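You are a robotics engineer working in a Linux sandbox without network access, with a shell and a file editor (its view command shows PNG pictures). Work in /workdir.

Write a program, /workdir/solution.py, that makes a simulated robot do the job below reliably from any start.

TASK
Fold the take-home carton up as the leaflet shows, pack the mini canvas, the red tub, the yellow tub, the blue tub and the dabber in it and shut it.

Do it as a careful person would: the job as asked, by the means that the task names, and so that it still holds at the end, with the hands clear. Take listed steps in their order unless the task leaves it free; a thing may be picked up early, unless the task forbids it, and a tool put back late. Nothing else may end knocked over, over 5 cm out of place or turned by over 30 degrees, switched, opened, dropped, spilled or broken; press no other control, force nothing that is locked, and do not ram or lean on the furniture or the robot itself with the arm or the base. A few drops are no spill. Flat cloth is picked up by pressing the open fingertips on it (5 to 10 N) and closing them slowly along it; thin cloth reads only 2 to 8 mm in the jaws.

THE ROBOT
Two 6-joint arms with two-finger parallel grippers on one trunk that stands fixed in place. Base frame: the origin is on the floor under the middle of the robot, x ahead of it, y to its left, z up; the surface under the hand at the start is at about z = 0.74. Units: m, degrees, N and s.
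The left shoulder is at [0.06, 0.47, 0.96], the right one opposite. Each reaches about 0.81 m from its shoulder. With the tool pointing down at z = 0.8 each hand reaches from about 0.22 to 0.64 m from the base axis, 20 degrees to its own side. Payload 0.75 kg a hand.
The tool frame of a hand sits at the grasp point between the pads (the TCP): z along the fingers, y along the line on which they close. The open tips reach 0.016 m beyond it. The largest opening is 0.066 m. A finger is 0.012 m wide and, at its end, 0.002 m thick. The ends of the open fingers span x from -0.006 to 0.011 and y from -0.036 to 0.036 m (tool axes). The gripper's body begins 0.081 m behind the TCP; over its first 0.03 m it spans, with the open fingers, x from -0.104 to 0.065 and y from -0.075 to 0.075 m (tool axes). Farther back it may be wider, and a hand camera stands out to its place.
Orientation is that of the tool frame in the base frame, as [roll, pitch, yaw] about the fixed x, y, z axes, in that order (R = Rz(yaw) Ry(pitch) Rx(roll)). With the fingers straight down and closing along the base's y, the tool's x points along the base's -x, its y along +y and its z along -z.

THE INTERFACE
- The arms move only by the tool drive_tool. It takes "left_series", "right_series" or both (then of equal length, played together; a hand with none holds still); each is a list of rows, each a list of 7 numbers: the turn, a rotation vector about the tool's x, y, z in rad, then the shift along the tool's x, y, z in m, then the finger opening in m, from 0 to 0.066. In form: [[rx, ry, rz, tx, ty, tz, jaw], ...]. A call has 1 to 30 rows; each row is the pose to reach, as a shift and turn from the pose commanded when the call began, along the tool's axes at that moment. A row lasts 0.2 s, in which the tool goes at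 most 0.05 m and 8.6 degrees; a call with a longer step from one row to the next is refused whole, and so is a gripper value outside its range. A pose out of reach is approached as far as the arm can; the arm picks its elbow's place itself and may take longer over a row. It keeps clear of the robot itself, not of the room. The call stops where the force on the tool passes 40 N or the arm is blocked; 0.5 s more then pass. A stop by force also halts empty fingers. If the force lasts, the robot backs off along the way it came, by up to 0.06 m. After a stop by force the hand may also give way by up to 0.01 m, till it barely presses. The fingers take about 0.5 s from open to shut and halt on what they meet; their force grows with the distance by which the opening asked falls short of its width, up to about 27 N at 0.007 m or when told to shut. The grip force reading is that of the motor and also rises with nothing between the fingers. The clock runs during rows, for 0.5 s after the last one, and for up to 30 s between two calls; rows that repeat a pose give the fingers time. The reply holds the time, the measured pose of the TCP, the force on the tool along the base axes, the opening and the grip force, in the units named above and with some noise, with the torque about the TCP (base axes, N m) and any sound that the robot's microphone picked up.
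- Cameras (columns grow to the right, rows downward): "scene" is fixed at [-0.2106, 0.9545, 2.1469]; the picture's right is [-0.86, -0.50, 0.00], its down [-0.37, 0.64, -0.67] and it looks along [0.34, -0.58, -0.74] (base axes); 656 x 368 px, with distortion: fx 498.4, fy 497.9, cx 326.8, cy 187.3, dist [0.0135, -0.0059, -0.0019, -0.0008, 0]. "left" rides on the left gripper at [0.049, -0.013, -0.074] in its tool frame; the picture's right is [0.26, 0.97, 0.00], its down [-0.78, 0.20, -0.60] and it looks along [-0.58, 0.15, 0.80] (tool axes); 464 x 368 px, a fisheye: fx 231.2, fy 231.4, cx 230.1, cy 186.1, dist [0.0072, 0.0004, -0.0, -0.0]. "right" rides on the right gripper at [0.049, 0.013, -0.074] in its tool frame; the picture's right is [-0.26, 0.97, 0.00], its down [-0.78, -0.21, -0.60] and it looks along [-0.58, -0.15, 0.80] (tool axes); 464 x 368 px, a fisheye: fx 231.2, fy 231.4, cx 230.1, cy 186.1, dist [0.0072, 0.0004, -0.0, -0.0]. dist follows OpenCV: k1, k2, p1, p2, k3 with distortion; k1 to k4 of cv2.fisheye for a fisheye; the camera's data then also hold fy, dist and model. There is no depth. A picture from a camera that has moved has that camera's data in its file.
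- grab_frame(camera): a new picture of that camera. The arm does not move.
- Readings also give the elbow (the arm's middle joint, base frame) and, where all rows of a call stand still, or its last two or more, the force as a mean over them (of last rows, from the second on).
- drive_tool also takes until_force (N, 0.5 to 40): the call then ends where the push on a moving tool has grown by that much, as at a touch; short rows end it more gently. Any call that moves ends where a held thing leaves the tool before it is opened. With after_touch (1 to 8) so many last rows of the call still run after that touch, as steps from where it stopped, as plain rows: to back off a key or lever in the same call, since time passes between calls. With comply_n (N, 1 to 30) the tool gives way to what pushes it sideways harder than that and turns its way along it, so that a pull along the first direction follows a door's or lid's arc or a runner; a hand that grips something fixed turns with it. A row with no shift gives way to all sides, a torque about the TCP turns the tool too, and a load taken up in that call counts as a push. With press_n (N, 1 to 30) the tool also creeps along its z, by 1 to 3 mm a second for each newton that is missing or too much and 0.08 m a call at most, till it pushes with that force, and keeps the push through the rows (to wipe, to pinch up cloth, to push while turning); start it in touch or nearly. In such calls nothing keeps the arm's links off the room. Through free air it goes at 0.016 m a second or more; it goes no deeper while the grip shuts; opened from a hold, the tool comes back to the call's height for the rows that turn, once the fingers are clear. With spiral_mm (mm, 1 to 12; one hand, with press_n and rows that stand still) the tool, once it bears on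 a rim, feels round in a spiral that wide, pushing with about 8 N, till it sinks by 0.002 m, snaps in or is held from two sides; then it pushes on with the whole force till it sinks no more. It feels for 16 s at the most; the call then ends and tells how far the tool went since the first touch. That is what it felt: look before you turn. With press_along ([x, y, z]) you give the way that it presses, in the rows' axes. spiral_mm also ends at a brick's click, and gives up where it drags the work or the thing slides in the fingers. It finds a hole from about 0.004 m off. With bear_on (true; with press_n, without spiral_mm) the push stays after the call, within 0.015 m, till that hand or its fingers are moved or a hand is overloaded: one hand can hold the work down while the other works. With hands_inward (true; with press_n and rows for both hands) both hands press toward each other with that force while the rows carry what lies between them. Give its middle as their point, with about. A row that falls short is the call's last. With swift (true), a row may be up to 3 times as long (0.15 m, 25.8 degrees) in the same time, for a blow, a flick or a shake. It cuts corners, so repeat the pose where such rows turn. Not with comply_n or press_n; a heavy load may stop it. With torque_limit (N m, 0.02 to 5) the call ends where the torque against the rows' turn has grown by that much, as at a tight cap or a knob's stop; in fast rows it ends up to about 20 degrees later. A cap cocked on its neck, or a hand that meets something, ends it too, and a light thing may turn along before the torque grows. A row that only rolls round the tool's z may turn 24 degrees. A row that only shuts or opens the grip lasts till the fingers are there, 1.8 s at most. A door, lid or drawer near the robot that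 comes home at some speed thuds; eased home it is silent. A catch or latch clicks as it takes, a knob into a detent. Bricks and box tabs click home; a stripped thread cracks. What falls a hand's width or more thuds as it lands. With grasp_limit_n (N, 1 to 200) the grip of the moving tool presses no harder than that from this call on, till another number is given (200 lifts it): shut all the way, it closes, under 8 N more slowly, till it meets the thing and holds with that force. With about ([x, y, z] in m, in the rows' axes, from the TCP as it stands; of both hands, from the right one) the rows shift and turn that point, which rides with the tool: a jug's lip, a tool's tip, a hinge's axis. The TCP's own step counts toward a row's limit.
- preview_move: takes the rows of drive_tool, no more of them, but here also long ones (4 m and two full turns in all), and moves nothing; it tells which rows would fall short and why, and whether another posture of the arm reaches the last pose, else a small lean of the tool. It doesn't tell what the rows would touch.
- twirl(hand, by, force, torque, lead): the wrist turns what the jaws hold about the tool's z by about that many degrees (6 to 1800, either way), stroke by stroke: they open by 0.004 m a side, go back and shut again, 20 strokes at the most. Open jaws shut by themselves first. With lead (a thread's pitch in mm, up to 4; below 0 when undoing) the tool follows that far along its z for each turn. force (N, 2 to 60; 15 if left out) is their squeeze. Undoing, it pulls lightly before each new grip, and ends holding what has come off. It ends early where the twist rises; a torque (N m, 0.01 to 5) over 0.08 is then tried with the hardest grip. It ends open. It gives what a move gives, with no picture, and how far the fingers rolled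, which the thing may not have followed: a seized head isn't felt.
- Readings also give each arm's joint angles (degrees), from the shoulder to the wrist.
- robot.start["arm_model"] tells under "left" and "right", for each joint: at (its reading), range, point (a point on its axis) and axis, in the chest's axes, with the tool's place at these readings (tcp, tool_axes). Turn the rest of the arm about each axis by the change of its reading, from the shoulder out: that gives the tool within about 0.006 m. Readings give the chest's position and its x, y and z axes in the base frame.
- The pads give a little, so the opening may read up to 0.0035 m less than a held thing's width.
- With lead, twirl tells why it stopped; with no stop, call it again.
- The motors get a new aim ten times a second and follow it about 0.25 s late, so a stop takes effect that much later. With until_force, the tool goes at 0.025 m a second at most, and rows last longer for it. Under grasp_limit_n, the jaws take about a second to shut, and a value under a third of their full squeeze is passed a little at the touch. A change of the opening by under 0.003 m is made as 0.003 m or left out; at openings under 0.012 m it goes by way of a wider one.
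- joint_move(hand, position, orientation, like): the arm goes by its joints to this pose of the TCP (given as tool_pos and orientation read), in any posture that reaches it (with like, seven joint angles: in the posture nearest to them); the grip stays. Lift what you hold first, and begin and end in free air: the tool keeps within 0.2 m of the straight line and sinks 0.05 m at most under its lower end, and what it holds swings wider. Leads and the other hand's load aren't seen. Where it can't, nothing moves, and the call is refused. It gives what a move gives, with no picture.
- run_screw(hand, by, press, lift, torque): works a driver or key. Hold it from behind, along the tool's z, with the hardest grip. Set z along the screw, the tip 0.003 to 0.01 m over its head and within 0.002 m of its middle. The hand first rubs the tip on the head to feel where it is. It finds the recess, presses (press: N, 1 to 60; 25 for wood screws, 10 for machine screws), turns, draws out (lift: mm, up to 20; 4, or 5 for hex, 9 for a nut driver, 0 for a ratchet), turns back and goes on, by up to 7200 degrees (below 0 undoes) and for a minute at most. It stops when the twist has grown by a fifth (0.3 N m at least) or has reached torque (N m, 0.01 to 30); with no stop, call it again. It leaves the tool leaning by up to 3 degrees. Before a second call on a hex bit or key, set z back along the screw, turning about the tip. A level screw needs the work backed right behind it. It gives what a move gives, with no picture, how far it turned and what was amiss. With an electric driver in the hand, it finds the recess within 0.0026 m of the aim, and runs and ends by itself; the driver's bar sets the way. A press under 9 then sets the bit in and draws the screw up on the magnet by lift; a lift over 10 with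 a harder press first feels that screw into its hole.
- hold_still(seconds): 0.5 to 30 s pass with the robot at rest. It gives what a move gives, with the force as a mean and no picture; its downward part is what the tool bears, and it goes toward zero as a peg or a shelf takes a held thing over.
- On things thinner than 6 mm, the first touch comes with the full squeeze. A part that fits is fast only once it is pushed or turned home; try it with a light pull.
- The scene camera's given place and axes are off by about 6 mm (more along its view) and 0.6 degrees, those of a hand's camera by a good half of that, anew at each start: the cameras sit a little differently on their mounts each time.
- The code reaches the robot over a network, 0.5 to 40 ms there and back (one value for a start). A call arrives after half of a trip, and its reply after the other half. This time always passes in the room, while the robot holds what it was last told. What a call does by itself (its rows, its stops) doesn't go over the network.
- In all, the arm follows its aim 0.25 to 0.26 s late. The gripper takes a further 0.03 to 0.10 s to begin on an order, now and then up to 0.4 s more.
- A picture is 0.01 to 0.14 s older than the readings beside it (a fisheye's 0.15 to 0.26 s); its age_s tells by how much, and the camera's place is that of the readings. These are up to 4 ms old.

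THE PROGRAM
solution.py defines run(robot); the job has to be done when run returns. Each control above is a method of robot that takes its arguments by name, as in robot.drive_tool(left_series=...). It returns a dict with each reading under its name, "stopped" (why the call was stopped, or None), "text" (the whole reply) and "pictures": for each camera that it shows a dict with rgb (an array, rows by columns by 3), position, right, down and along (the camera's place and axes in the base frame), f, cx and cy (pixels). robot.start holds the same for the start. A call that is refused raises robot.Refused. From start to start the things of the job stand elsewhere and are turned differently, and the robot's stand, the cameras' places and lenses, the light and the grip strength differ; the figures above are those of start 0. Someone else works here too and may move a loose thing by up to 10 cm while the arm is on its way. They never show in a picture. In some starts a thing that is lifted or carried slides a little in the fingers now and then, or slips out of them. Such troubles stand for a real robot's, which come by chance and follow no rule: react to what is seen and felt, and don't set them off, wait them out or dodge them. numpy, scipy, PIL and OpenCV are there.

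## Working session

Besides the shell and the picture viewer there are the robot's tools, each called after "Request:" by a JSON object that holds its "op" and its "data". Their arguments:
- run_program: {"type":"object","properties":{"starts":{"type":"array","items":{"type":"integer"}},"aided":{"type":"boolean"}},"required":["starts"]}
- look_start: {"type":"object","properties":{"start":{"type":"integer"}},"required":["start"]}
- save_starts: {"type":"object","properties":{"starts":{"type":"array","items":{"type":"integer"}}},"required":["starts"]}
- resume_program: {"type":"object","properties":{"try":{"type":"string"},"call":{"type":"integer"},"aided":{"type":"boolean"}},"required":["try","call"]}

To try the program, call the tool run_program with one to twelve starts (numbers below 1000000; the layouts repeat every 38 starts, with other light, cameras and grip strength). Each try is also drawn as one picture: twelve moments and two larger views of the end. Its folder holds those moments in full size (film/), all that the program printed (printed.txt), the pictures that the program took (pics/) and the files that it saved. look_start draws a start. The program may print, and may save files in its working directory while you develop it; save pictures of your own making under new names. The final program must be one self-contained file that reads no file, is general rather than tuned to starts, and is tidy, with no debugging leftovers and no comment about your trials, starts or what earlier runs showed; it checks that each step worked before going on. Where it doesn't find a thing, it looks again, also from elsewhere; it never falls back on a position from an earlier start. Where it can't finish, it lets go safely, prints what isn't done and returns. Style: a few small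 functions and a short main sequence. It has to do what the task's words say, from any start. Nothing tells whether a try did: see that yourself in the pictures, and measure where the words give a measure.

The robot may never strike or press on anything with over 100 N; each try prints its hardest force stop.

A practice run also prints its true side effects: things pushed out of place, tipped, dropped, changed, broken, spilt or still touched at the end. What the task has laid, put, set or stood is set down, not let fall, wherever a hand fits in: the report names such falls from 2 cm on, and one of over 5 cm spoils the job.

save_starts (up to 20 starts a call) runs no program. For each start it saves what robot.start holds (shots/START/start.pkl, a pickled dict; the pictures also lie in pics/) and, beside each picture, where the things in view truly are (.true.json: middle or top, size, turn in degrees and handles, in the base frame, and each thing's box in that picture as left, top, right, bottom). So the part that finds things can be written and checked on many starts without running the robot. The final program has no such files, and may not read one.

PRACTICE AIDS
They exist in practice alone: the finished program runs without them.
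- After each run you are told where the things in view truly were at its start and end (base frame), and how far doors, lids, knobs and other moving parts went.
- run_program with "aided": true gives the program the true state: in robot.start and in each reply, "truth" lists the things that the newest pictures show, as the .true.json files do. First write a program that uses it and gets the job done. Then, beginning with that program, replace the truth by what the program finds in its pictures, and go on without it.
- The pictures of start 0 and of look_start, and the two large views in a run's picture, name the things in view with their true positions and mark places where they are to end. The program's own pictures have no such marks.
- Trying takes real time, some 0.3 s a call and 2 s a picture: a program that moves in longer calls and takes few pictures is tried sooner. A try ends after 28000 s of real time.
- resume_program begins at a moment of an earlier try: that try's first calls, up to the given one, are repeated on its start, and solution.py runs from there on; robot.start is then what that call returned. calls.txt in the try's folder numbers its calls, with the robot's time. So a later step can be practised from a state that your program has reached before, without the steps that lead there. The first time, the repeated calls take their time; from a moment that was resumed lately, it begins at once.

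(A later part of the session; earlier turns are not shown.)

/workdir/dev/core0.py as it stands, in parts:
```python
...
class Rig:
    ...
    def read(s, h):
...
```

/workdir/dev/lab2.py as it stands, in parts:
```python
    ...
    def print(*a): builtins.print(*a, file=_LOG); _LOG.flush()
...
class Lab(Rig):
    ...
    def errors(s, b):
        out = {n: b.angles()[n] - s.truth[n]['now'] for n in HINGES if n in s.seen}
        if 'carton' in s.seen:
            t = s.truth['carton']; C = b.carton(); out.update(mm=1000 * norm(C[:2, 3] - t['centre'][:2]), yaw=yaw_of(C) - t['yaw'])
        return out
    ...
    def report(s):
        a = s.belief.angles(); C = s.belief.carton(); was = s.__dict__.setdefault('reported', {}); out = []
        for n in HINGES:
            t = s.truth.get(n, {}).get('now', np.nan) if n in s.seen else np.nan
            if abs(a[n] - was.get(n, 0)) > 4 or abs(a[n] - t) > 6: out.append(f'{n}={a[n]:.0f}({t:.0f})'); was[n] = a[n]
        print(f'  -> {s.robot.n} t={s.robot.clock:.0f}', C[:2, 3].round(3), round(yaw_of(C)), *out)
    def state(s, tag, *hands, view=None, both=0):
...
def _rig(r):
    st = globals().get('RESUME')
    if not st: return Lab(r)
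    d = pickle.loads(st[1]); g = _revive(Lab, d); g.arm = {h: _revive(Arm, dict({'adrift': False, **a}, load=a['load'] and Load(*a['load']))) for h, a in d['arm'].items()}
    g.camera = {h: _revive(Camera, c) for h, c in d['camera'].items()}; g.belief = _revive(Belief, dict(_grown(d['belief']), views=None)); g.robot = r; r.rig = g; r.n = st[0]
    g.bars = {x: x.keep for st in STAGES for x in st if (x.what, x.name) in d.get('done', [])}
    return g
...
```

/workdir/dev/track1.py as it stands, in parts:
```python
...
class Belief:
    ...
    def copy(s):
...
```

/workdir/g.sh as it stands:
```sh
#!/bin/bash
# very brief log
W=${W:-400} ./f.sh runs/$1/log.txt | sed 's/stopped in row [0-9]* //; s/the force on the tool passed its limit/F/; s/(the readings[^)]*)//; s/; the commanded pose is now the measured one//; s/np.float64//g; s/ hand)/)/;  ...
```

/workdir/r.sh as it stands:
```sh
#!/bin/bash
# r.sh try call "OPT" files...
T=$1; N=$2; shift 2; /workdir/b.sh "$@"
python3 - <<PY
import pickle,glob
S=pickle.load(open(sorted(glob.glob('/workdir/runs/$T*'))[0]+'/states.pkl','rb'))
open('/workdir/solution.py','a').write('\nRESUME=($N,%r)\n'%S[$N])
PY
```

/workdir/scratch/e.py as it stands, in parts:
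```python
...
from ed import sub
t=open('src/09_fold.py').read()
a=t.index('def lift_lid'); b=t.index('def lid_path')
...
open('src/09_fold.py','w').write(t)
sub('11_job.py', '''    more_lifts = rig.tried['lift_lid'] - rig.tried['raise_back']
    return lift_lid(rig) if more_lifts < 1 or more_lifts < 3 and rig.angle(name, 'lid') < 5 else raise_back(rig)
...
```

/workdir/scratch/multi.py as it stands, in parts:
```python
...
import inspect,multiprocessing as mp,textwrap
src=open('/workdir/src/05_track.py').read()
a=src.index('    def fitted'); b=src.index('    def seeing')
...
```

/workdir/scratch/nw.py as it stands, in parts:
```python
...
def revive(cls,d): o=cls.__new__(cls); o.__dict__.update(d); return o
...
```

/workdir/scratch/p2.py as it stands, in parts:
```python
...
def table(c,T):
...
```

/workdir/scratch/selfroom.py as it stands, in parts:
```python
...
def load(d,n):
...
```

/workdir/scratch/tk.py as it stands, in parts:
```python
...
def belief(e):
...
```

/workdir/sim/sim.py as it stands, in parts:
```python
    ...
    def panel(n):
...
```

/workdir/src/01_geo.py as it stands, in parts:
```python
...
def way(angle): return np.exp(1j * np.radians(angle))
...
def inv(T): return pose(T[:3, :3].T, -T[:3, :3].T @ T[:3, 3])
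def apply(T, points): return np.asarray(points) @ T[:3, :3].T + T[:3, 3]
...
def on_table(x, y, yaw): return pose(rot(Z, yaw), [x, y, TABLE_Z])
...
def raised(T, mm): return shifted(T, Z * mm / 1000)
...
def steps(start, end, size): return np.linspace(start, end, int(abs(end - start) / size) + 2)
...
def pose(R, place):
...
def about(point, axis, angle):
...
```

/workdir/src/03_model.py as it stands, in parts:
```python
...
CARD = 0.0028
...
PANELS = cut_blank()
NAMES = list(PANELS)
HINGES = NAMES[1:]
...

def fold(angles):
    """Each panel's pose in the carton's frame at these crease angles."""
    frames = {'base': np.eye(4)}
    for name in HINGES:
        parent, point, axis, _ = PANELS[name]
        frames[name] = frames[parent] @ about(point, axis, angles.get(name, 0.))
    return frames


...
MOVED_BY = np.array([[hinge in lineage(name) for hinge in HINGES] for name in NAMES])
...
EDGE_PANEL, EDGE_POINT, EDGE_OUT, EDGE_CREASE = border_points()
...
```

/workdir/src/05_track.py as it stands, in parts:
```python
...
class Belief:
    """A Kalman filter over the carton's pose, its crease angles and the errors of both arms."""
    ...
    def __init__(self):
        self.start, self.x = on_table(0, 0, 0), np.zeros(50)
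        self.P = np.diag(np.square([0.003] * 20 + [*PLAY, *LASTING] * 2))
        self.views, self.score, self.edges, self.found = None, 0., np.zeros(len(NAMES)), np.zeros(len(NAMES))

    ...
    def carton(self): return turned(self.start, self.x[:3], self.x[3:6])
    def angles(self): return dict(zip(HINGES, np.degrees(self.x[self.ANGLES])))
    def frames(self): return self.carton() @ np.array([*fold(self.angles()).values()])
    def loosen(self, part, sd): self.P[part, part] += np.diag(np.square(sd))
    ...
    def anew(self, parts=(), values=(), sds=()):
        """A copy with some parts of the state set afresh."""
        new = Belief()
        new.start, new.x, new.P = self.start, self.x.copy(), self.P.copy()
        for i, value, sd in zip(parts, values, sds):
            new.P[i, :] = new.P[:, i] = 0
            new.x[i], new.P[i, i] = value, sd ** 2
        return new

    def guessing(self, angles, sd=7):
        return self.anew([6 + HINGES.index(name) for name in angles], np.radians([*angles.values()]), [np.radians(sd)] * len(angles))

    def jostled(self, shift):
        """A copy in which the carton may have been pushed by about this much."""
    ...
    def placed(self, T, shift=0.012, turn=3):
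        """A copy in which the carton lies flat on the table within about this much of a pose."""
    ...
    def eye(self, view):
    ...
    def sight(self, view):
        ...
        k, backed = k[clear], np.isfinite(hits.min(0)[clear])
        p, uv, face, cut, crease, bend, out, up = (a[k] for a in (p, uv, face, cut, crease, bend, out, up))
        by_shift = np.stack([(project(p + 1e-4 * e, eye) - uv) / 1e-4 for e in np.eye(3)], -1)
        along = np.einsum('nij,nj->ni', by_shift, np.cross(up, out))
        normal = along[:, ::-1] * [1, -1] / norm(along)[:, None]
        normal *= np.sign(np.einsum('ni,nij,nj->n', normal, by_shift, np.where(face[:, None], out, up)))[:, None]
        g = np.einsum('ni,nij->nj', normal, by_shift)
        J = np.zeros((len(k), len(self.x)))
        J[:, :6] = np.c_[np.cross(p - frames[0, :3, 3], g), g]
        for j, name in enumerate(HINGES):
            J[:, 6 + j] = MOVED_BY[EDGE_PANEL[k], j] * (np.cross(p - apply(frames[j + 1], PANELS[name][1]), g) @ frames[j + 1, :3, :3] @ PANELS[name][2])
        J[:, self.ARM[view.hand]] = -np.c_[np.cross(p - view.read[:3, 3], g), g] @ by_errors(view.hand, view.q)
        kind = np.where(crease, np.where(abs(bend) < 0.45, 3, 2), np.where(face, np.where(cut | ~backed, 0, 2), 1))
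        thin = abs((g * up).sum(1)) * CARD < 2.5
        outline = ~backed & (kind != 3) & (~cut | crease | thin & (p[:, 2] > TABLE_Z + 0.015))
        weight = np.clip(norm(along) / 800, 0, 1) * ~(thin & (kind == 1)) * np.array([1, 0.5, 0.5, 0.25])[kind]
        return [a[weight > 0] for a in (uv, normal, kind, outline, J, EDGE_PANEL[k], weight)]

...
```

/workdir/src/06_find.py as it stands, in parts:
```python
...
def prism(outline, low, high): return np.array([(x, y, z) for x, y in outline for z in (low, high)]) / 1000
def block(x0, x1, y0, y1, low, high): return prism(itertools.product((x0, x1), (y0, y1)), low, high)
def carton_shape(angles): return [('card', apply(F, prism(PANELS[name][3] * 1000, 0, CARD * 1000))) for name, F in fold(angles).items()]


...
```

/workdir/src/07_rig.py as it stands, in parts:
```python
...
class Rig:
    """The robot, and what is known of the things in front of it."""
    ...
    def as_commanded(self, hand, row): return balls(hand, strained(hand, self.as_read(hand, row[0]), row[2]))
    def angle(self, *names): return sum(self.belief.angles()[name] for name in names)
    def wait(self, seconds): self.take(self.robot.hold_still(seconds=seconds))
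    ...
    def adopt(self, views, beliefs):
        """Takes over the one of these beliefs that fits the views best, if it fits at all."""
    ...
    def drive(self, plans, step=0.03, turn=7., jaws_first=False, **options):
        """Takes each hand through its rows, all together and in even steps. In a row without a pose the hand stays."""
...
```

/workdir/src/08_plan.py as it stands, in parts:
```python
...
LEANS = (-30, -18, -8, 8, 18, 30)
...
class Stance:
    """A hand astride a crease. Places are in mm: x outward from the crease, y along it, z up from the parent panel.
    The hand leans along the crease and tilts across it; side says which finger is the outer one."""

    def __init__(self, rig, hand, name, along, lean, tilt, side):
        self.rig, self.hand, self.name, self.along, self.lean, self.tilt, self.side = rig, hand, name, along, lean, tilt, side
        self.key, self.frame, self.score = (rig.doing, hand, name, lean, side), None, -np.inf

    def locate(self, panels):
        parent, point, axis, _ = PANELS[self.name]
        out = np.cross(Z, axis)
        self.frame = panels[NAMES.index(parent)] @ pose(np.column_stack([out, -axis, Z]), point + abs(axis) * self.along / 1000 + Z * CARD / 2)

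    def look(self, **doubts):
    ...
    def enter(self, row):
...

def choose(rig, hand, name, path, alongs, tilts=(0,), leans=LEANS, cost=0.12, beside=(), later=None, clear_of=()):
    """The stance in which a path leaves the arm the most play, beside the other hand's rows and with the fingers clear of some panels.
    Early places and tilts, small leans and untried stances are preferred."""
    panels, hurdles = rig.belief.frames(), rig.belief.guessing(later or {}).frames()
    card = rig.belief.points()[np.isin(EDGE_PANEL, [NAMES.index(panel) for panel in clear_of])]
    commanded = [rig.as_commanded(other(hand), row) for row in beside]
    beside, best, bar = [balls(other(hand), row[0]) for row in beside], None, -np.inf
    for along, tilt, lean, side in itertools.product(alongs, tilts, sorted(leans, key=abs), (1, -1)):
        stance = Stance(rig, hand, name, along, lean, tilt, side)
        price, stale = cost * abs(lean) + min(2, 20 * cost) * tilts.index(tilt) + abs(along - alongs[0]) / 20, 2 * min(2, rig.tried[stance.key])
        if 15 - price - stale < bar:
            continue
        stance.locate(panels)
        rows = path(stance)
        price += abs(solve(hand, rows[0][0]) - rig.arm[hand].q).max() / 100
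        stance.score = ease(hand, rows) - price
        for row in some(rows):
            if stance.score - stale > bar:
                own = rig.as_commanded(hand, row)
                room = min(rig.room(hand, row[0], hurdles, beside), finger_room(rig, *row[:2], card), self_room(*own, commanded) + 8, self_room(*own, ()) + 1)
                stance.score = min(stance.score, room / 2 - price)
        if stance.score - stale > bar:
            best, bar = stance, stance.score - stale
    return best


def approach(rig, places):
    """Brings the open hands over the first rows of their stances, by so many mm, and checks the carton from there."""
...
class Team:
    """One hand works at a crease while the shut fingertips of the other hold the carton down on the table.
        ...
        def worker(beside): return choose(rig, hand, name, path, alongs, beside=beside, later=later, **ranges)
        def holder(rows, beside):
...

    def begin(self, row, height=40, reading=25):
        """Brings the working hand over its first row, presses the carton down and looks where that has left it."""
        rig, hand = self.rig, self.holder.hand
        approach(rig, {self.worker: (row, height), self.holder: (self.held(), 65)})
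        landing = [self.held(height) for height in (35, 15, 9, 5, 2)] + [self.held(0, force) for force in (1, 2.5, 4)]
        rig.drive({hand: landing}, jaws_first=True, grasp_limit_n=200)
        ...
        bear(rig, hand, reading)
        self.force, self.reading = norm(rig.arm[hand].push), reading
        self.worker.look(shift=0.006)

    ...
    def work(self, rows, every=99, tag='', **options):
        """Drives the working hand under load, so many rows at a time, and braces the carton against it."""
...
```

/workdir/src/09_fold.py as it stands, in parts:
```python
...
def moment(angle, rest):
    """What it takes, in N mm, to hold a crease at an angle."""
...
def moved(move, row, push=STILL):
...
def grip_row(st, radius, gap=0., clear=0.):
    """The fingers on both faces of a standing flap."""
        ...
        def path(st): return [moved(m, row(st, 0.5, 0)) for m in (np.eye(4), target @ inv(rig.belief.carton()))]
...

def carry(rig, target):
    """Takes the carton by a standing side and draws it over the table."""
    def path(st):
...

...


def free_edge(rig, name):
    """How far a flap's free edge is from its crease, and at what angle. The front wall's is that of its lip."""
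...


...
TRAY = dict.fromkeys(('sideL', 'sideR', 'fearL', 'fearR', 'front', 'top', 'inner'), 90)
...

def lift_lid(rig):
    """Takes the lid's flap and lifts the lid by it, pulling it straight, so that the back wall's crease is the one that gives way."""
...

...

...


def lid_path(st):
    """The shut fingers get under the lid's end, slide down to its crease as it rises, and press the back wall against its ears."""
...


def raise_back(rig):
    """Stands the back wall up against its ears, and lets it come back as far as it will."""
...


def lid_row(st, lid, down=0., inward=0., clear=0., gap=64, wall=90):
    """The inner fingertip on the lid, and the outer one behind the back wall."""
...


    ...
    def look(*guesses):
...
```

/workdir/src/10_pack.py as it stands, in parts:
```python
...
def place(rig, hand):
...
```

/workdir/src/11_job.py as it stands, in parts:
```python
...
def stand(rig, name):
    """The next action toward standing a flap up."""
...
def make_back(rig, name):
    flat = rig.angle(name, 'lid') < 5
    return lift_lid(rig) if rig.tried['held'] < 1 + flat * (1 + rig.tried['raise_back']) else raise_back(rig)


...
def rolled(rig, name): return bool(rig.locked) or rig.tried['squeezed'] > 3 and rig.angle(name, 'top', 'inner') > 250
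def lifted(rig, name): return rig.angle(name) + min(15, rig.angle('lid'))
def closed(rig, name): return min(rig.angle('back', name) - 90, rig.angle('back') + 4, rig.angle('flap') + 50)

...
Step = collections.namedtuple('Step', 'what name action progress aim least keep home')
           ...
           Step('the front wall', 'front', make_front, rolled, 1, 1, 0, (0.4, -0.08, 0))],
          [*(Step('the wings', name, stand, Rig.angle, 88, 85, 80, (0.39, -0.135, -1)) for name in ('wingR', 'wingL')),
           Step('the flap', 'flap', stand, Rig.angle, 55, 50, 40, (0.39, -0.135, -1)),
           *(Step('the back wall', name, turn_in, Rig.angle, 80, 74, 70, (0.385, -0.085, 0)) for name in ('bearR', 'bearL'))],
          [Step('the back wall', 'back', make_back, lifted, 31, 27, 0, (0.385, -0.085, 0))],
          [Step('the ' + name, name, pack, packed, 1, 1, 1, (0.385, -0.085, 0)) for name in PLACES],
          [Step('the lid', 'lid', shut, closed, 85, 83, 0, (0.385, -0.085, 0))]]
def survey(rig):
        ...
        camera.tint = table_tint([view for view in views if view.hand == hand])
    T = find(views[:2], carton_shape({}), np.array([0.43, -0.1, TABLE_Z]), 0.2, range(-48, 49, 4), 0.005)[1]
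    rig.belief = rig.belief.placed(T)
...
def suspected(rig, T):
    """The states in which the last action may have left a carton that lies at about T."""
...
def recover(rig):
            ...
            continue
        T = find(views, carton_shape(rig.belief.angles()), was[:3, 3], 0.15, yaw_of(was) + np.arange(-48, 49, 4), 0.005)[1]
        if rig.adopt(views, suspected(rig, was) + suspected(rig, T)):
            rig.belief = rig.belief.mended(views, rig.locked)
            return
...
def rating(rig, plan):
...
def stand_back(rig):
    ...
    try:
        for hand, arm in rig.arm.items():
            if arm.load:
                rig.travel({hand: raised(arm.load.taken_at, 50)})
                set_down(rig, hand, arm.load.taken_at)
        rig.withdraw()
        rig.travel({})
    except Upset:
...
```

```bash
cd /workdir; cat src/01_geo.py src/02_kin.py | sed -n 30,140p; cat sim/feas.py | head -40; cat dev/t_from.py; cat scratch/nw.py; ls scratch/marks | head
```

```text
class GaveUp(Exception):
    """The job can't be finished."""


# ---------------------------------------------------------------- Geometry

def sind(angle): return np.sin(np.radians(angle))
def cosd(angle): return np.cos(np.radians(angle))
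def way(angle): return np.exp(1j * np.radians(angle))
def norm(v): return np.linalg.norm(v, axis=-1)
def unit(v): return np.asarray(v, float) / (np.linalg.norm(v) + 1e-12)
def rot(axis, angle): return cv2.Rodrigues(unit(axis) * np.radians(angle))[0]
def inv(T): return pose(T[:3, :3].T, -T[:3, :3].T @ T[:3, 3])
def apply(T, points): return np.asarray(points) @ T[:3, :3].T + T[:3, 3]
def yaw_of(T): return np.degrees(np.arctan2(T[1, 0], T[0, 0]))
def on_table(x, y, yaw): return pose(rot(Z, yaw), [x, y, TABLE_Z])
def shifted(T, shift): return pose(T[:3, :3], T[:3, 3] + shift)
def raised(T, mm): return shifted(T, Z * mm / 1000)
def turn_between(A, B): return Rotation.from_matrix(B[:3, :3] @ A[:3, :3].T).as_rotvec()
def turned(T, turn, shift): return pose(cv2.Rodrigues(turn)[0] @ T[:3, :3], T[:3, 3] + shift)
def between(A, B, t): return turned(A, turn_between(A, B) * t, (B - A)[:3, 3] * t)
def steps(start, end, size): return np.linspace(start, end, int(abs(end - start) / size) + 2)
def other(hand): return HANDS[hand == 'left']


def pose(R, place):
    T = np.eye(4)
    T[:3, :3], T[:3, 3] = R, place
    return T


def about(point, axis, angle):
    turn = rot(axis, angle)
    return pose(turn, point - turn @ point)


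def downward(closing):
    """The tool's axes with the fingers straight down, closing along a level direction."""
    return np.column_stack([np.cross(Z, closing), closing, -Z])


# ---------------------------------------------------------------- The arms' build

SHOULDER = {'left': np.array([0.06, 0.47, 0.96]), 'right': np.array([0.06, -0.47, 0.96])}
UPPER, KINK, FORE, HAND = np.hypot(0.3, 0.06), np.degrees(np.arctan(0.2)), 0.3, 0.1997
TOOL = np.array([[0, 0, 1], [0, 1, 0], [-1, 0, 0.]])
SENSE = {'left': np.array([-1, 1, 1, -1, 1, -1]), 'right': np.ones(6)}
JOINT_RANGE = np.array([[-174, -103, 22, -174, -104, -174], [174, 69, 177, 174, 125, 174]])
OPEN = 0.066
TIP = np.array([0.0037, 0, 0.016])
FINGER = np.array([(-1.2, 0, 16), (8.6, 0, 16), (8.6, 2.2, 16), (21, 18, -28), (28, 27, -50), (19, 28, -52), (16, 26, -76),
                   (19, 8, -89), (-27, 0, -60)]) / 1000
BULK = np.array([(0, y, -92, 23) for y in (-56, -28, 0, 28, 56)]
                + [(-76, 0, -120, 33), (-35, 0, -120, 33), (42, -10, -88, 24), (42, 10, -88, 24), (0, 0, -160, 36), (0, 0, -200, 40)]) / 1000


def chain(hand, q):
    """The tool's pose at these joint angles, and each joint's point and axis."""
    waist, shoulder = rot(Z, q[0]), SHOULDER[hand]
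    elbow = shoulder + waist @ rot(Y, q[1] + KINK) @ Z * UPPER
    fore = waist @ rot(Y, q[1] + q[2] - 90)
    wrist, rolled = elbow + fore[:, 0] * FORE, fore @ rot(X, q[3])
    last = rolled @ rot(Y, q[4]) @ rot(X, q[5])
    return (pose(last @ TOOL, wrist + last[:, 0] * HAND), np.array([shoulder, shoulder, elbow, wrist, wrist, wrist]),
            np.array([Z, waist[:, 1], waist[:, 1], fore[:, 0], rolled[:, 1], last[:, 0]]))


def to_wrist(hand, T):
    return T[:3, 3] - HAND * T[:3, 2] - SHOULDER[hand]


def solve(hand, T):
    """The joint angles that bring the tool to a pose, or as near as the stretched arm gets."""
    d = to_wrist(hand, T)
    waist = np.degrees(np.arctan2(d[1], d[0]))
    bend = np.degrees(np.arccos(np.clip((d @ d - UPPER ** 2 - FORE ** 2) / (2 * UPPER * FORE), -1, 0.987)))
    lean = np.degrees(np.arctan2(np.hypot(d[0], d[1]), d[2])) - np.angle(UPPER + FORE * way(bend), deg=True)
    M = (rot(Z, waist) @ rot(Y, lean + bend - 90)).T @ T[:3, :3] @ TOOL.T
    wrist = np.degrees([np.arctan2(M[1, 0], -M[2, 0]), np.arccos(np.clip(M[0, 0], -1, 1)), np.arctan2(M[0, 1], M[0, 2])])
    return np.array([waist, lean - KINK, bend + KINK, *wrist])


def jacobian(hand, q):
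    """The tool's turn and shift for each joint's turn."""
    T, points, axes = chain(hand, q)
    return np.c_[axes, np.cross(axes, T[:3, 3] - points)].T


def fingertips(T, gap):
    return apply(T, [TIP - Y * gap / 2, TIP + Y * gap / 2])


def balls(hand, T):
    """Centres and radii of spheres that cover a gripper's body and its forearm."""
    elbow, wrist = chain(hand, solve(hand, T))[1][2:4]
    return np.vstack([apply(T, BULK[:, :3]), np.linspace(elbow, wrist, 6)[:-1]]), np.r_[BULK[:, 3], [0.04] * 5]


def comfort(hand, poses):
    """How many degrees the arm has left to its nearest limit on its way through these poses."""
    q = np.unwrap([solve(hand, T) for T in poses], period=360, axis=0).T
    beyond = np.clip(norm([to_wrist(hand, T) for T in poses]) - 0.604, 0, None)
    return np.min([70 - q[1], (q[2] - 25) / 2 - 300 * beyond, (176 - q[2]) / 2, q[4] - 12, 126 - q[4], *(175 - abs(q[[3, 5]])) / 2])


"""python3 sim/feas.py files 'state' 'op expr' [xs] [ys]: stance scores over carton places"""
import sys,io,os,contextlib; sys.path.insert(0,'/workdir/sim')
os.environ['OMP_NUM_THREADS']=os.environ['OPENBLAS_NUM_THREADS']='1'
from multiprocessing import Pool
from go import *
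XS=eval(os.environ.get('XS','(.35,.38,.41,.44,.47)')); YS=eval(os.environ.get('YS','(-.2,-.16,-.12,-.08,-.04)'))
YAW=float(os.environ.get('YAW',0))
def one(a):
    st,op=a.split(';'); st=eval(st)
    with contextlib.redirect_stdout(io.StringIO()):
        s,ns=load(sys.argv[1].split(','),opts=dict(score=1)); g=ns['Lab'](ns['Counted'](s)); ns['g']=g; out=[]
        for x in XS:
            row=[]
            for y in YS:
                B=g.belief=ns['Belief'](pose(rot([0,0,1],YAW),[x,y,.74]))
                for n,v in st.items(): B.expect(n,v,1)
                try: eval(op,ns)
                except ns['Scored'] as e: row.append(f'{max(-99,min(e.args)):3.0f}'+'wh'[int(np.argmin(e.args))])
            out.append(f'  x {x:.2f}  '+' '.join(row))
    return a+'\n'+'\n'.join(out)
if __name__=='__main__':
    print('y',YS)
    with Pool(2) as p:
        R=[r.split('\n') for r in p.imap(one,sys.argv[2:])]
    for k in range(0,len(R),4):
        for i,rows in enumerate(zip(*R[k:k+4])): print(' |'.join((r.split(';')[1][:43] if i==0 else r).ljust(43) for r in rows))
def main(g):
    g.locked = TRAY
    for k in OPT['stages']:
        for x in STAGES[k]: g.bars.pop(x, None)
        work_through(g, STAGES[k]); print('DONE', k, round(g.robot.clock))
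    print('FINISHED')
import sys,pickle,os,glob,types,time
os.environ['OMP_NUM_THREADS']=os.environ['OPENBLAS_NUM_THREADS']='1'
for f in sorted(glob.glob('/workdir/src/[01]*.py')): exec(compile(open(f).read(),f,'exec'))
cv2.setNumThreads(1); np.set_printoptions(suppress=True,linewidth=200)
def revive(cls,d): o=cls.__new__(cls); o.__dict__.update(d); return o
def mkview(p):
    rgb=p['rgb'] if 'rgb' in p else cv2.imdecode(p['jpg'],1)
    return View(rgb,revive(Camera,p['camera']),types.SimpleNamespace(hand=p['cam'],read=p['read'],q=p['q'],gap=p['gap']))
def rd(run):
    f=open(sorted(glob.glob(f'/workdir/runs/{run}*'))[0]+'/log.pkl','rb'); out=[]
    while True:
        try: out.append(pickle.load(f))
        except EOFError: return out
def overlay(v,B,tag='',sc=1.):
    im=v.rgb[:,:,::-1].copy(); im[v.blind>0,0]=110; im=cv2.resize(im,None,fx=sc,fy=sc,interpolation=cv2.INTER_CUBIC)
    if B is not None and hasattr(B,'debug'):
        uv,n,kind,hidden,total,r=B.debug
        for p,k,h,t in zip(uv,kind,hidden,total):
            c=(120,60,60) if h else ((0,200,0) if k<2 else (200,200,0)) if t>.15 else (0,0,255) if k<2 else (0,140,255)
            cv2.circle(im,tuple(((p+.5)*sc).astype(int).tolist()),1,c,-1)
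    im=cv2.rotate(im,cv2.ROTATE_180); cv2.putText(im,tag,(4,14),0,.5,(0,255,255),1); return im
def sheet(ims,cols):
    while len(ims)%cols: ims.append(ims[0]*0)
    cv2.imwrite('/workdir/scratch/a.png',np.vstack([np.hstack(ims[i:i+cols]) for i in range(0,len(ims),cols)]))
a104.pkl
a113.pkl
a116.pkl
a122.pkl
a13.pkl
a133.pkl
a136.pkl
a14.pkl
a140.pkl
a15.pkl
```

```bash
cd /workdir; python3 - <<'E'
import sys; sys.path.insert(0,'scratch'); from ed import sub
sub('03_model.py','''def fold(angles):
    """Each panel's pose in the carton's frame at these crease angles."""
    frames = {'base': np.eye(4)}
''','''def fold(angles, tipped=False):
    """Each panel's pose in the carton's frame at these crease angles. A tipped carton lies on its back wall, with the base in the air."""
    frames = {'base': about(*PANELS['back'][1:3], -angles['back']) if tipped else np.eye(4)}
''')
sub('05_track.py',"self.start, self.x = on_table(0, 0, 0), np.zeros(50)","self.start, self.tipped, self.x = on_table(0, 0, 0), False, np.zeros(50)")
sub('05_track.py',"fold(self.angles()).values()","fold(self.angles(), self.tipped).values()")
sub('05_track.py',"new.start, new.x, new.P = self.start, self.x.copy(), self.P.copy()","new.start, new.tipped, new.x, new.P = self.start, self.tipped, self.x.copy(), self.P.copy()")
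sub('05_track.py','''    def guessing(self, angles, sd=7):
        return self.anew([6 + HINGES.index(name) for name in angles], np.radians([*angles.values()]), [np.radians(sd)] * len(angles))
''','''    def guessing(self, guess, sd=7):
        """A copy with some crease angles, and perhaps whether the carton is tipped, set afresh."""
        names = [name for name in HINGES if name in guess]
        new = self.anew([6 + HINGES.index(name) for name in names], np.radians([guess[name] for name in names]), [np.radians(sd)] * len(names))
        new.tipped = guess.get('tipped', self.tipped)
        return new
''')
sub('05_track.py',"np.cross(p - frames[0, :3, 3], g)","np.cross(p - self.carton()[:3, 3], g)")
sub('05_track.py',"J[:, 6 + j] = MOVED_BY[EDGE_PANEL[k], j] * (np.cross(","sense = MOVED_BY[EDGE_PANEL[k], j] - 1. * (self.tipped and name == 'back')\n            J[:, 6 + j] = sense * (np.cross(")
sub('06_find.py',"def carton_shape(angles): return [('card', apply(F, prism(PANELS[name][3] * 1000, 0, CARD * 1000))) for name, F in fold(angles).items()]",
 "def carton_shape(frames): return [('card', apply(F, prism(PANELS[name][3] * 1000, 0, CARD * 1000))) for name, F in frames.items()]")
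sub('11_job.py',"carton_shape({})","carton_shape(fold({}))")
sub('11_job.py',"carton_shape(rig.belief.angles())","carton_shape(fold(rig.belief.angles(), rig.belief.tipped))")
E
sed -i "s/dict(_grown(d\['belief'\]), views=None)/{'tipped': False, **_grown(d['belief']), 'views': None}/" dev/lab2.py
./g.sh 064_start165 | head -90; grep -n "^== mark" runs/064_start165/log.txt | tr '\n' ' '
```

```text
 here -20.8
MOVE slide [0.39 -0.11] 5 -> 18 t=21 [ .385 -.105] 6
sideR lift 4.5 -> 66 t=78 [.382 -.105] 4 sideR=53(53)
sideR lay 11.7 -> 85 t=105 [.386 -.106] 4 sideR=80(78) bearR=-13(-1)
sideL lift 3.7 -> 121 t=148 [.385 -.103] 4 sideL=51(52) bearR=-1(-1)
sideL lay 4.9 -> 138 t=170 [.385 -.102] 4 sideL=80(80) bearL=-13(0)
fearR fe 6.6 -> 155 t=193 [.383 -.102] 4 bearL=-13(0) fearR=74(74)
fearL fe 3.5 -> 171 t=216 [.384 -0.1 ] 4 top=4(-0) sideL=76(76) fearL=75(75) bearL=-0(0)
bearR fe 4.2 -> 188 t=241 [.381 -0.1 ] 4 bearR=95(95)
 here -3.9
MOVE carry [.425 -0.11 ] 6 -> 198 t=266 [ .425 -.108] 6
bearL fe 7.2 -> 215 t=288 [0.43 -.109] 5 bearL=95(95)
front lift 6.8 -> 264 t=345 [.429 -.109] 5 front=46(44) sideR=75(74)
front crease_lip 3.5 -> 277 t=368 [.428 -.109] 5 front=16(18) top=64(55) inner=-7(1)
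front roll_front 7.7
 !! 304 (right): the held thing left the tool; 
 !! 313 heard: click, click -> 321 t=423 [.427 -.107] 4 front=90(90) top=90(81) inner=90(98) sideL=90(nan) fearL=90(90) sideR=88(8
wingR lift 4.6 -> 361 t=467 [.429 -.106] 5 wingR=53(52)
wingR lay 9.6 -> 380 t=490 [.431 -.104] 5 wingR=99(97)
wingL lift 2.7 -> 418 t=535 [.428 -.108] 5 wingL=50(50)
wingL lay 4.2 -> 436 t=556 [.427 -0.11 ] 5 wingL=95(94)
flap lift 2.3 -> 472 t=598 [.424 -.112] 5 flap=49(47)
flap lay 4.9 -> 490 t=620 [.427 -.111] 5 flap=67(67)
 here -26.4
MOVE carry [.385 -.105] 0 -> 499 t=633 [ .385 -.103] 0 top=90(81) inner=90(98)
back lift_lid 5.1 -> 515 t=652 [.385 -.102] 1 top=92(81) inner=91(98) back=8(nan)
back raise_back 2.6 -> 530 t=675 [.387 -.098] 0 top=90(81) inner=90(98) back=35(nan) flap=71(67)
mini canvas search 4
 sighted mini canvas -0.01 [0.71 .625 0.74 ] 90 true [.462, -.443, .754] -117.0
 sighted mini canvas 0.64 [.4575 -0.44 .746 ] -114 true [.462, -.443, .754] -117.0
 sighted red tub 0.46 [0.32 .4675 .746 ] 0 true [.326, .468, .756] -173.0
 sighted red tub -0.05 [.225 -.5675 0.74 ] 0 true [.326, .468, .756] -173.0
 sighted yellow tub 0.47 [0.33 .395 .746] 0 true [.335, .396, .756] -133.0
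 sighted yellow tub 0.03 [.435 -.4475 .746 ] 0 true [.335, .396, .756] -133.0
 sighted blue tub 0.43 [.3375 .3225 .746 ] 0 true [.344, .325, .756] -93.0
 sighted blue tub -0.05 [.225 -.5675 0.74 ] 0 true [.344, .325, .756] -93.0
 sighted dabber 0.13 [.2775 0.26 0.74 ] -168 true [.362, -.386, .754] -27.0
 sighted dabber 0.56 [0.36 -.3825 .746 ] -30 true [.362, -.386, .754] -27.0 -> 533 t=678 [ .387 -.098] 0 top=90(81) inner=90(98)
mini canvas pick 14.4
 pick mini canvas right lean 0 take 13.8 put 14.4
 sighted mini canvas 0.69 [.4595 -.442 .746 ] -120 true [.462, -.443, .754] -117.0
 sighted mini canvas 0.67 [.4585 -.442 .746 ] -114 true [.462, -.443, .754] -117.0 -> 542 t=690 [ .387 -.098] 0 top=90(81) inner=9
mini canvas place 4
 sighted mini canvas 0.67 [.3504 -.1355 .7428] -6 true [.355, -.139, .751] -3.0 -> 550 t=699 [ .386 -.099] -1 top=89(81) inner=89(
red tub pick 6.9
 pick red tub left lean -27 take 13.1 put 9.6
 sighted red tub 0.57 [.322 .4675 .746 ] 0 true [.326, .468, .756] -173.0
 sighted red tub 0.58 [.321 .4675 .746 ] 0 true [.326, .468, .756] -173.0 -> 559 t=710 [ .386 -.099] -1 top=89(81) inner=89(98)
red tub place 4
 sighted red tub 0.56 [.3886 -.0831 .7428] 0 true [.391, -.082, .753] 15.0 -> 568 t=720 [ .387 -.102] 0 top=89(81) inner=89(98)
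yellow tub pick 10.8
 pick yellow tub left lean -15 take 13.7 put 12.3
 sighted yellow tub 0.60 [0.33 .397 .746] 0 true [.335, .396, .756] -133.0
 sighted yellow tub 0.57 [0.33 .397 .746] 0 true [.335, .396, .756] -133.0 -> 577 t=731 [ .387 -.102] 0 top=89(81) inner=89(98)
yellow tub place 4
 sighted yellow tub 0.54 [.3446 -.0433 .7428] 0 true [.347, -.043, .753] -123.0 -> 586 t=740 [ .387 -.102] 0 top=89(81)
blue tub pick 2.4
 pick blue tub left lean -27 take 13.4 put 5.1
 sighted blue tub 0.54 [.3395 .3245 .746 ] 0 true [.344, .325, .756] -93.0
 sighted blue tub 0.59 [.3385 .3255 .746 ] 0 true [.344, .325, .756] -93.0 -> 595 t=751 [ .387 -.102] 0 top=89(81) inner=89(98)
blue tub place 4
 sighted blue tub 0.54 [.431 -.0431 .7428] 0 true [.433, -.043, .753] -102.0 -> 604 t=761 [ .386 -.101] 0 top=89(81)
dabber pick 13.8
 pick dabber right lean 0 take 14.7 put 13.8
 sighted dabber 0.64 [0.36 -.3845 .746 ] -30 true [.362, -.386, .754] -27.0
 sighted dabber 0.68 [.362 -.3875 .746 ] -30 true [.362, -.386, .754] -27.0 -> 613 t=772 [ .386 -.101] 0 top=89(81) inner=89(98)
dabber place 4
 sighted dabber 0.61 [.4311 -.1314 .7428] -84 true [.437, -.129, .751] -90.0 -> 622 t=780 [ .386 -.101] 0 top=89(81) inner=89(98)
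lid shut 12.4 -> 655 t=821 [.378 -0.11 ] 3 top=90(82) inner=90(97) back=93(89) lid=85(93) flap=68(87)
FINISHED
4:== mark 6 sideR 11:== mark 18 sideR 35:== mark 66 sideR 46:== mark 85 sideL 66:== mark 121 sideL 77:== mark 138 fearR 87:== mark 155 fearL 97:== mark 171 bearR 108:== mark 188 bearL 115:== mark 198 bearL 126:== mark 215 front 151:== mark 264 front 160:== mark 277 front 194:== mark 321 wingR 214:== mark 361 wingR 226:== mark 380 wingL 246:== mark 418 wingL 258:== mark 436 flap 278:== mark 472 flap 289:== mark 490 back 296:== mark 499 back 305:== mark 515 back 316:== mark 530 mini canvas 330:== mark 533 mini canvas 338:== mark 542 mini canvas 345:== mark 550 red tub 353:== mark 559 red tub 359:== mark 568 yellow tub 367:== mark 577 yellow tub 373:== mark 586 blue tub 381:== mark 595 blue tub 387:== mark 604 dabber 395:== mark 613 dabber 402:== mark 622 lid 412:== mark 638 ajar 426:== mark 655 end 
```

```bash
cd /workdir; cat > scratch/feas2.py <<'E'
"""python3 scratch/feas2.py 'state;plan expr' ...: planner scores over carton places (env XS, YS, YAW)"""
exec(open('/workdir/scratch/nw.py').read())
from multiprocessing import Pool
XS=eval(os.environ.get('XS','(.37,.39,.41,.43)')); YS=eval(os.environ.get('YS','(-.19,-.165,-.14,-.115,-.09)')); YAW=float(os.environ.get('YAW',0))
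def rig_():
    d=pickle.loads(pickle.load(open('/workdir/runs/064_start165/states.pkl','rb'))[321]); g=revive(Rig,d)
    g.arm={h:revive(Arm,dict(a,load=None)) for h,a in d['arm'].items()}; g.boards=[]; g.near_edge=.27; g.tried=collections.Counter(); g.bars={}
    return g
LAST=[]
_init=Team.__init__
def init(s,*a,**k): _init(s,*a,**k); LAST.append(s)
Team.__init__=init
def one(a):
    st,op=a.split(';'); st=eval(st); g=rig_(); out=[]
    for x in XS:
        row=[]
        for y in YS:
            g.belief=Belief().placed(on_table(x,y,YAW)).guessing({**TRAY,'bearL':95,'bearR':95,**st}); LAST.clear()
            v=rating(g,eval(op,globals(),dict(g=g))); t=LAST[0] if LAST else None
            row.append(f'{max(-99,v):3.0f}'+('wh'[int(t.holder.score<t.worker.score)] if t else ' '))
            if os.environ.get('V') and t: print(x,y,*[f'{s.hand[0]} along {s.along:.0f} lean {s.lean} tilt {s.tilt} side {s.side} score {s.score:.1f};' for s in (t.worker,t.holder)])
        out.append(f'x{x:.2f} '+''.join(row))
    return a+'\n'+'\n'.join(out)
if __name__=='__main__':
    print('y',YS)
    with Pool(2) as p: R=[r.split('\n') for r in p.imap(one,sys.argv[1:])]
    W=6+4*len(YS)
    for k in range(0,len(R),6):
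        for i,rows in enumerate(zip(*R[k:k+6])): print('|'.join((r.split(';')[1][:W] if i==0 else r).ljust(W) for r in rows))
E
for S in "back=0" "back=38,tipped=True"; do time python3 scratch/feas2.py "dict($S);stand(g,'wingR')" "dict($S,wingR=52);stand(g,'wingR')" "dict($S,wingR=95);stand(g,'wingL')" "dict($S,wingR=95,wingL=52);stand(g,'wingL')" "dict($S,wingR=95,wingL=95);stand(g,'flap')" "dict($S,wingR=95,wingL=95,flap=48);stand(g,'flap')"; done
```

```text
y (-0.19, -0.165, -0.14, -0.115, -0.09)
stand(g,'wingR')          |stand(g,'wingR')          |stand(g,'wingL')          |stand(g,'wingL')          |stand(g,'flap')           |stand(g,'flap')           
x0.37  -3w  2w  5h  5h  5h|x0.37   8w 11h 11h  5h  5h|x0.37   2w  2w  2w  2w  2h|x0.37   1w  1w  1w  1w  1w|x0.37   6h  6h  6h  6h  6h|x0.37   5h  8h  8h  8h  8h
x0.39  -9w -2w  2w  7h  5h|x0.39   9w 11h 11h 10w  5h|x0.39   4h  4h  4h  3h  2h|x0.39   4h  4h  5h  5h  5h|x0.39   6h  6h  6h  6h  6h|x0.39   6h  6h  8h  8h  7h
x0.41 -39w -9w -3w  2w  4h|x0.41   5w  8w 11h  5h  8h|x0.41   2h  4h  2h  2h  2h|x0.41  11h 11h 11h  7h  6h|x0.41   6h  6h  6h  6h  5h|x0.41   6h  6h  6h  8h  5h
x0.43 -51w-39w-12w -3w  1w|x0.43   3w  6w  7w  9w  5h|x0.43   4h  4h  2h  2h  1h|x0.43   4h  4h  8h  6h  4h|x0.43   6h  6h  6h  6h  4h|x0.43   3w  6h  5h  5h  4h
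y (-0.19, -0.165, -0.14, -0.115, -0.09)
stand(g,'wingR')          |stand(g,'wingR')          |stand(g,'wingL')          |stand(g,'wingL')          |stand(g,'flap')           |stand(g,'flap')           
x0.37  -3w  2w  5h  5h  5h|x0.37   7h  9h  9h  8w  6w|x0.37   2h  1h  2h  2h  1h|x0.37  -0w  0w  0w  0w  0w|x0.37   7h  7h  7h  7h  7h|x0.37   6h  8h  8h  8h  8h
x0.39  -9w -2w  2w  5h  5h|x0.39   8h  9h  9h  8h  8h|x0.39   2h  2h  2h  2h -0w|x0.39   5h  5h  4h  6w  3h|x0.39   7h  7h  7h  7h  7h|x0.39   7h  7h  8h  8h  7h
x0.41 -39w -9w -3w  2w  4h|x0.41   5w  8w  9h  9h  8h|x0.41   2h  2h  2h -2h -1h|x0.41   5h  5h  4h  4w  6w|x0.41   7h  7h  7h  7h  6h|x0.41   7h  7h  7h  8h  5h
x0.43 -51w-39w-12w -3w  1w|x0.43   3w  6w  7w  8h  5h|x0.43   2h  2h -0h -1h -7w|x0.43   9h  4h  4h  6h  4h|x0.43   7h  7h  7h  7h  5h|x0.43   8w  7h  7h  7h  5h
real	0m26.060s
user	0m48.081s
sys	0m0.083s

real	0m31.691s
user	0m54.610s
sys	0m0.051s
```

```bash
cd /workdir; python3 - <<'E'
import sys,re; sys.path.insert(0,'scratch'); from ed import sub
# stances
sub('08_plan.py','''        self.frame = panels[NAMES.index(parent)] @ pose(np.column_stack([out, -axis, Z]), point + abs(axis) * self.along / 1000 + Z * CARD / 2)
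''','''        under = self.rig.belief.carton() if self.name == 'back' else panels[NAMES.index(parent)]
        self.frame = under @ pose(np.column_stack([out, -axis, Z]), point + abs(axis) * self.along / 1000 + Z * CARD / 2)
''')
sub('08_plan.py','''z up from the parent panel.
    The hand leans along the crease and tilts across it; side says which finger is the outer one."""''','''z up from the parent panel (at the back
    wall's crease, from the table). The hand leans along the crease and tilts across it; side says which finger is the outer one."""''')
sub('08_plan.py',"later=None, clear_of=()):","later=None, clear_of=(), laden=False):")
sub('08_plan.py','''    Early places and tilts, small leans and untried stances are preferred."""''','''    A laden hand takes the carton along. Early places and tilts, small leans and untried stances are preferred."""''')
sub('08_plan.py','''                own = rig.as_commanded(hand, row)
                room = min(rig.room(hand, row[0], hurdles, beside),''','''                own, near = rig.as_commanded(hand, row), row[0] @ inv(rows[0][0]) @ hurdles if laden else hurdles
                room = min(rig.room(hand, row[0], near, beside),''')
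sub('08_plan.py',"def begin(self, row, height=40, reading=25):","def begin(self, row, height=40, reading=25, **pressed):")
sub('08_plan.py',"self.worker.look(shift=0.006)","self.worker.look(guesses=[pressed], shift=0.006)")
s=open('src/09_fold.py').read()
a=s.index('def carry(rig, target):'); b=s.index('def free_edge(')
s=s[:a]+'''def haul(rig, moves, leans, after):
    """Takes the carton by a standing side through some moves, after which it should lie as another belief has it."""
    def path(st):
        over = [moved(move, grip_row(st, 26)) for move in moves()]
        return [grip_row(st, 26, 30)], [grip_row(st, 26)] * 2, over, [moved(moves()[-1], grip_row(st, 26, 30, clear)) for clear in (0, 40)]

    st = max((choose(rig, hand, name, lambda st: sum(path(st), []), [along], leans=leans, cost=0.05, laden=True)
              for name in ('sideL', 'sideR') if rig.angle(name) > 55 for hand, along in (('right', 20), ('left', 45))), key=lambda st: st.score)
    yield st.score
    approach(rig, {st: (path(st)[0][0], 40)})
    first, grip, over, off = path(st)
    st.enter(first[0])
    rig.outcomes = [dict(tipped=rig.belief.tipped)]
    rig.drive({st.hand: grip}, grasp_limit_n=16)
    rig.drive({st.hand: over}, 0.015, 3)
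    rig.belief = after()
    rig.drive({st.hand: off})


def carry(rig, target):
    """Draws the carton over the table."""
    def moves():
        move = target @ inv(rig.belief.carton())
        return raised(np.eye(4), 3), raised(move, 3), move

    return haul(rig, moves, (*LEANS, -42, -55) if rig.belief.tipped else LEANS, lambda: rig.belief.placed(target))


def rock(rig):
    """Tips the carton over the back wall's crease: from its back onto its base, or the other way."""
    def moves():
        carton, turn = rig.belief.carton(), rig.angle('back') * (1 if rig.belief.tipped else -1)
        return [carton @ about(*PANELS['back'][1:3], angle) @ inv(carton) for angle in steps(0, turn, 10)]

    return haul(rig, moves, (*LEANS, -42), lambda: rig.belief.jostled(0.008).guessing(dict(tipped=not rig.belief.tipped)))


'''+s[b:]
a=s.index('def lift_lid(rig):'); b=s.index('def lid_path(')
s=s[:a]+'''def fold_back(rig):
    """Holds the back wall down and swings the tray up till its ears meet it, with the shut fingers on the front wall.
    That leaves the carton tipped onto its back, with the lid flat on the table for its wings and its flap to be folded."""
    def path(st):
        def at(angle, push=0., up=0., clear=0.):
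            p, force = (22j - 196 - clear) * way(-angle), (push + 1j * up) * way(-angle)
            return st.row(0, p.real, p.imag - 1.4, 0, push=np.array([force.real, 0, force.imag]))
        start = max(0, rig.angle('back'))
        up = [at(start, push) for push in (0, 4, 6)] + [at(angle, 6, 0.2 + moment(angle, start) / 196) for angle in steps(start, 91, 5)]
        return at(start, clear=12), up, [at(angle, 5, 0.5) for angle in steps(88, 46, 6)] + [at(44, clear=clear) for clear in (0, 14, 35)]

    team = Team(rig, 'right', 'back', lambda st: sum(path(st)[1:], []), [0], ('back', [0], -36), (-30, -42, -20), dict(tipped=True, back=90),
                tilts=(45, 36), leans=(0, *LEANS))
    yield team.score
    team.begin(path(team.worker)[0], tipped=True)
    first, up, off = path(team.worker)
    team.worker.enter(first)
    rig.outcomes = [dict(tipped=False, back=angle) for angle in (0, 10, 22, 36)] + [dict(back=angle) for angle in (25, 50)]
    rig.belief = rig.belief.guessing(dict(back=38))
    team.work(up, 6, tag='tray')
    rig.wait(3.5)
    team.work(off, tag='off')


'''+s[b:]
a=s.index('def raise_back(rig):'); b=s.index('def lid_row(')
s=s[:a]+s[b:]
open('src/09_fold.py','w').write(s)
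sub('11_job.py','''    flat = rig.angle(name, 'lid') < 5
    return lift_lid(rig) if rig.tried['held'] < 1 + flat * (1 + rig.tried['raise_back']) else raise_back(rig)
''','''    """The next action toward folding a part that is worked with the lid flat on the table."""
    if not rig.belief.tipped and rig.angle('back') > 22:
        return rock(rig)
    return fold_back(rig) if name == 'back' else stand(rig, name)
''')
sub('11_job.py',"def lifted(rig, name): return rig.angle(name) + min(15, rig.angle('lid'))\n","")
sub('11_job.py','''          [*(Step('the wings', name, stand, Rig.angle, 88, 85, 80, (0.39, -0.135, -1)) for name in ('wingR', 'wingL')),
           Step('the flap', 'flap', stand, Rig.angle, 55, 50, 40, (0.39, -0.135, -1)),
           *(Step('the back wall', name, turn_in, Rig.angle, 80, 74, 70, (0.385, -0.085, 0)) for name in ('bearR', 'bearL'))],
          [Step('the back wall', 'back', make_back, lifted, 31, 27, 0, (0.385, -0.085, 0))],
''','''          [Step('the back wall', name, turn_in, Rig.angle, 80, 74, 70, (0.385, -0.085, 0)) for name in ('bearR', 'bearL')],
          [Step('the back wall', 'back', make_back, Rig.angle, 31, 27, 22, (0.39, -0.135, -1)),
           *(Step('the wings', name, make_back, Rig.angle, 88, 85, 80, (0.39, -0.135, -1)) for name in ('wingR', 'wingL')),
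           Step('the flap', 'flap', make_back, Rig.angle, 55, 50, 40, (0.39, -0.135, -1))],
''')
sub('10_pack.py','''    for hand, arm in rig.arm.items():
        if arm.load:
            return place(rig, hand)
''','''    for hand, arm in rig.arm.items():
        if arm.load:
            return place(rig, hand)
    if rig.belief.tipped:
        return rock(rig)
''')
E
sed -i "s/print(f'  -> {s.robot.n} t={s.robot.clock:.0f}', C\[:2, 3\].round(3), round(yaw_of(C)), \*out)/print(f'  -> {s.robot.n} t={s.robot.clock:.0f}', C[:2, 3].round(3), round(yaw_of(C)), *out, 'tipped' * s.belief.tipped, f\"tilt {s.truth.get('carton', {}).get('tilt')}\" * (a['back'] > 5))/" dev/lab2.py
sed -i "s/t = s.truth\['carton'\]; C = b.carton(); out.update(mm/t = s.truth['carton']; C = b.frames()[0]; out.update(mm/" dev/lab2.py
python3 scratch/feas2.py "dict();fold_back(g)" "dict(back=38,tipped=True);fold_back(g)" "dict(back=38,tipped=True,wingL=95,wingR=95,flap=60);rock(g)" "dict(back=38,wingL=95,wingR=95,flap=60);rock(g)" "dict(back=38,tipped=True);carry(g,on_table(.39,-.135,0))" "dict(back=38,wingL=95,wingR=95,flap=60);carry(g,on_table(.385,-.085,0))"; XS='(.39,.43)' YS='(-.135,-.08)' V=1 python3 scratch/feas2.py "dict();fold_back(g)"
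```

```text
y (-0.19, -0.165, -0.14, -0.115, -0.09)
fold_back(g)              |fold_back(g)              |rock(g)                   |rock(g)                   |carry(g,on_table(.39,-.135|carry(g,on_table(.385,-.08
x0.37  10h 10h 10h 10h 10h|x0.37  10h 10h 10h 10h 10h|x0.37  14  14  14  14  14 |x0.37  14  14  12  13   9 |x0.37  14  14  14  14  14 |x0.37  14  14  14  14  14 
x0.39  10h 10h 10h 10h 10h|x0.39  10h 10h 10h 10h 10h|x0.39  14  14  14  14  12 |x0.39  14  14  13  11  11 |x0.39  14  14  14  14  14 |x0.39  14  14  14  14  14 
x0.41  11h 10h 10h 10h 10h|x0.41  11h 10h 10h 10h 10h|x0.41  14  14  14  14  12 |x0.41  14  13  13  10  13 |x0.41  14  14  14  14  14 |x0.41  14  14  14  14  14 
x0.43  11h 10h 10h 10h 10h|x0.43  11h 10h 10h 10h 10h|x0.43  14  14  14  13  12 |x0.43  14  13  12  11  13 |x0.43  14  14  14  14  14 |x0.43  14  14  14  14  14 
y (-0.135, -0.08)
0.39 -0.135 r along 0 lean 0 tilt 45 side 1 score 14.2; l along 0 lean 0 tilt -42 side 1 score 10.3;
0.39 -0.08 r along 0 lean 0 tilt 45 side 1 score 14.2; l along 0 lean 0 tilt -42 side 1 score 10.2;
0.43 -0.135 r along 0 lean 0 tilt 45 side 1 score 14.3; l along 0 lean 0 tilt -42 side 1 score 10.4;
0.43 -0.08 r along 0 lean 0 tilt 45 side 1 score 14.2; l along 0 lean 0 tilt -42 side 1 score 10.3;
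fold_back(g)  
x0.39  10h 10h
x0.43  10h 10h
```

```bash
cd /workdir; python3 - <<'E'
import sys,re; sys.path.insert(0,'scratch'); from ed import sub
sub('11_job.py','''        if rig.adopt(views, suspected(rig, was) + suspected(rig, T)):
''','''        beliefs = suspected(rig, was) + suspected(rig, T)
        rocked = [belief.guessing(dict(tipped=not belief.tipped)) for belief in beliefs if belief.angles()['back'] > 20 and not rig.inside]
        if rig.adopt(views, beliefs + rocked):
''')
E
./r.sh 064_start165 321 "dict(log=1,until=2600)"
```

```text
(no output)
```

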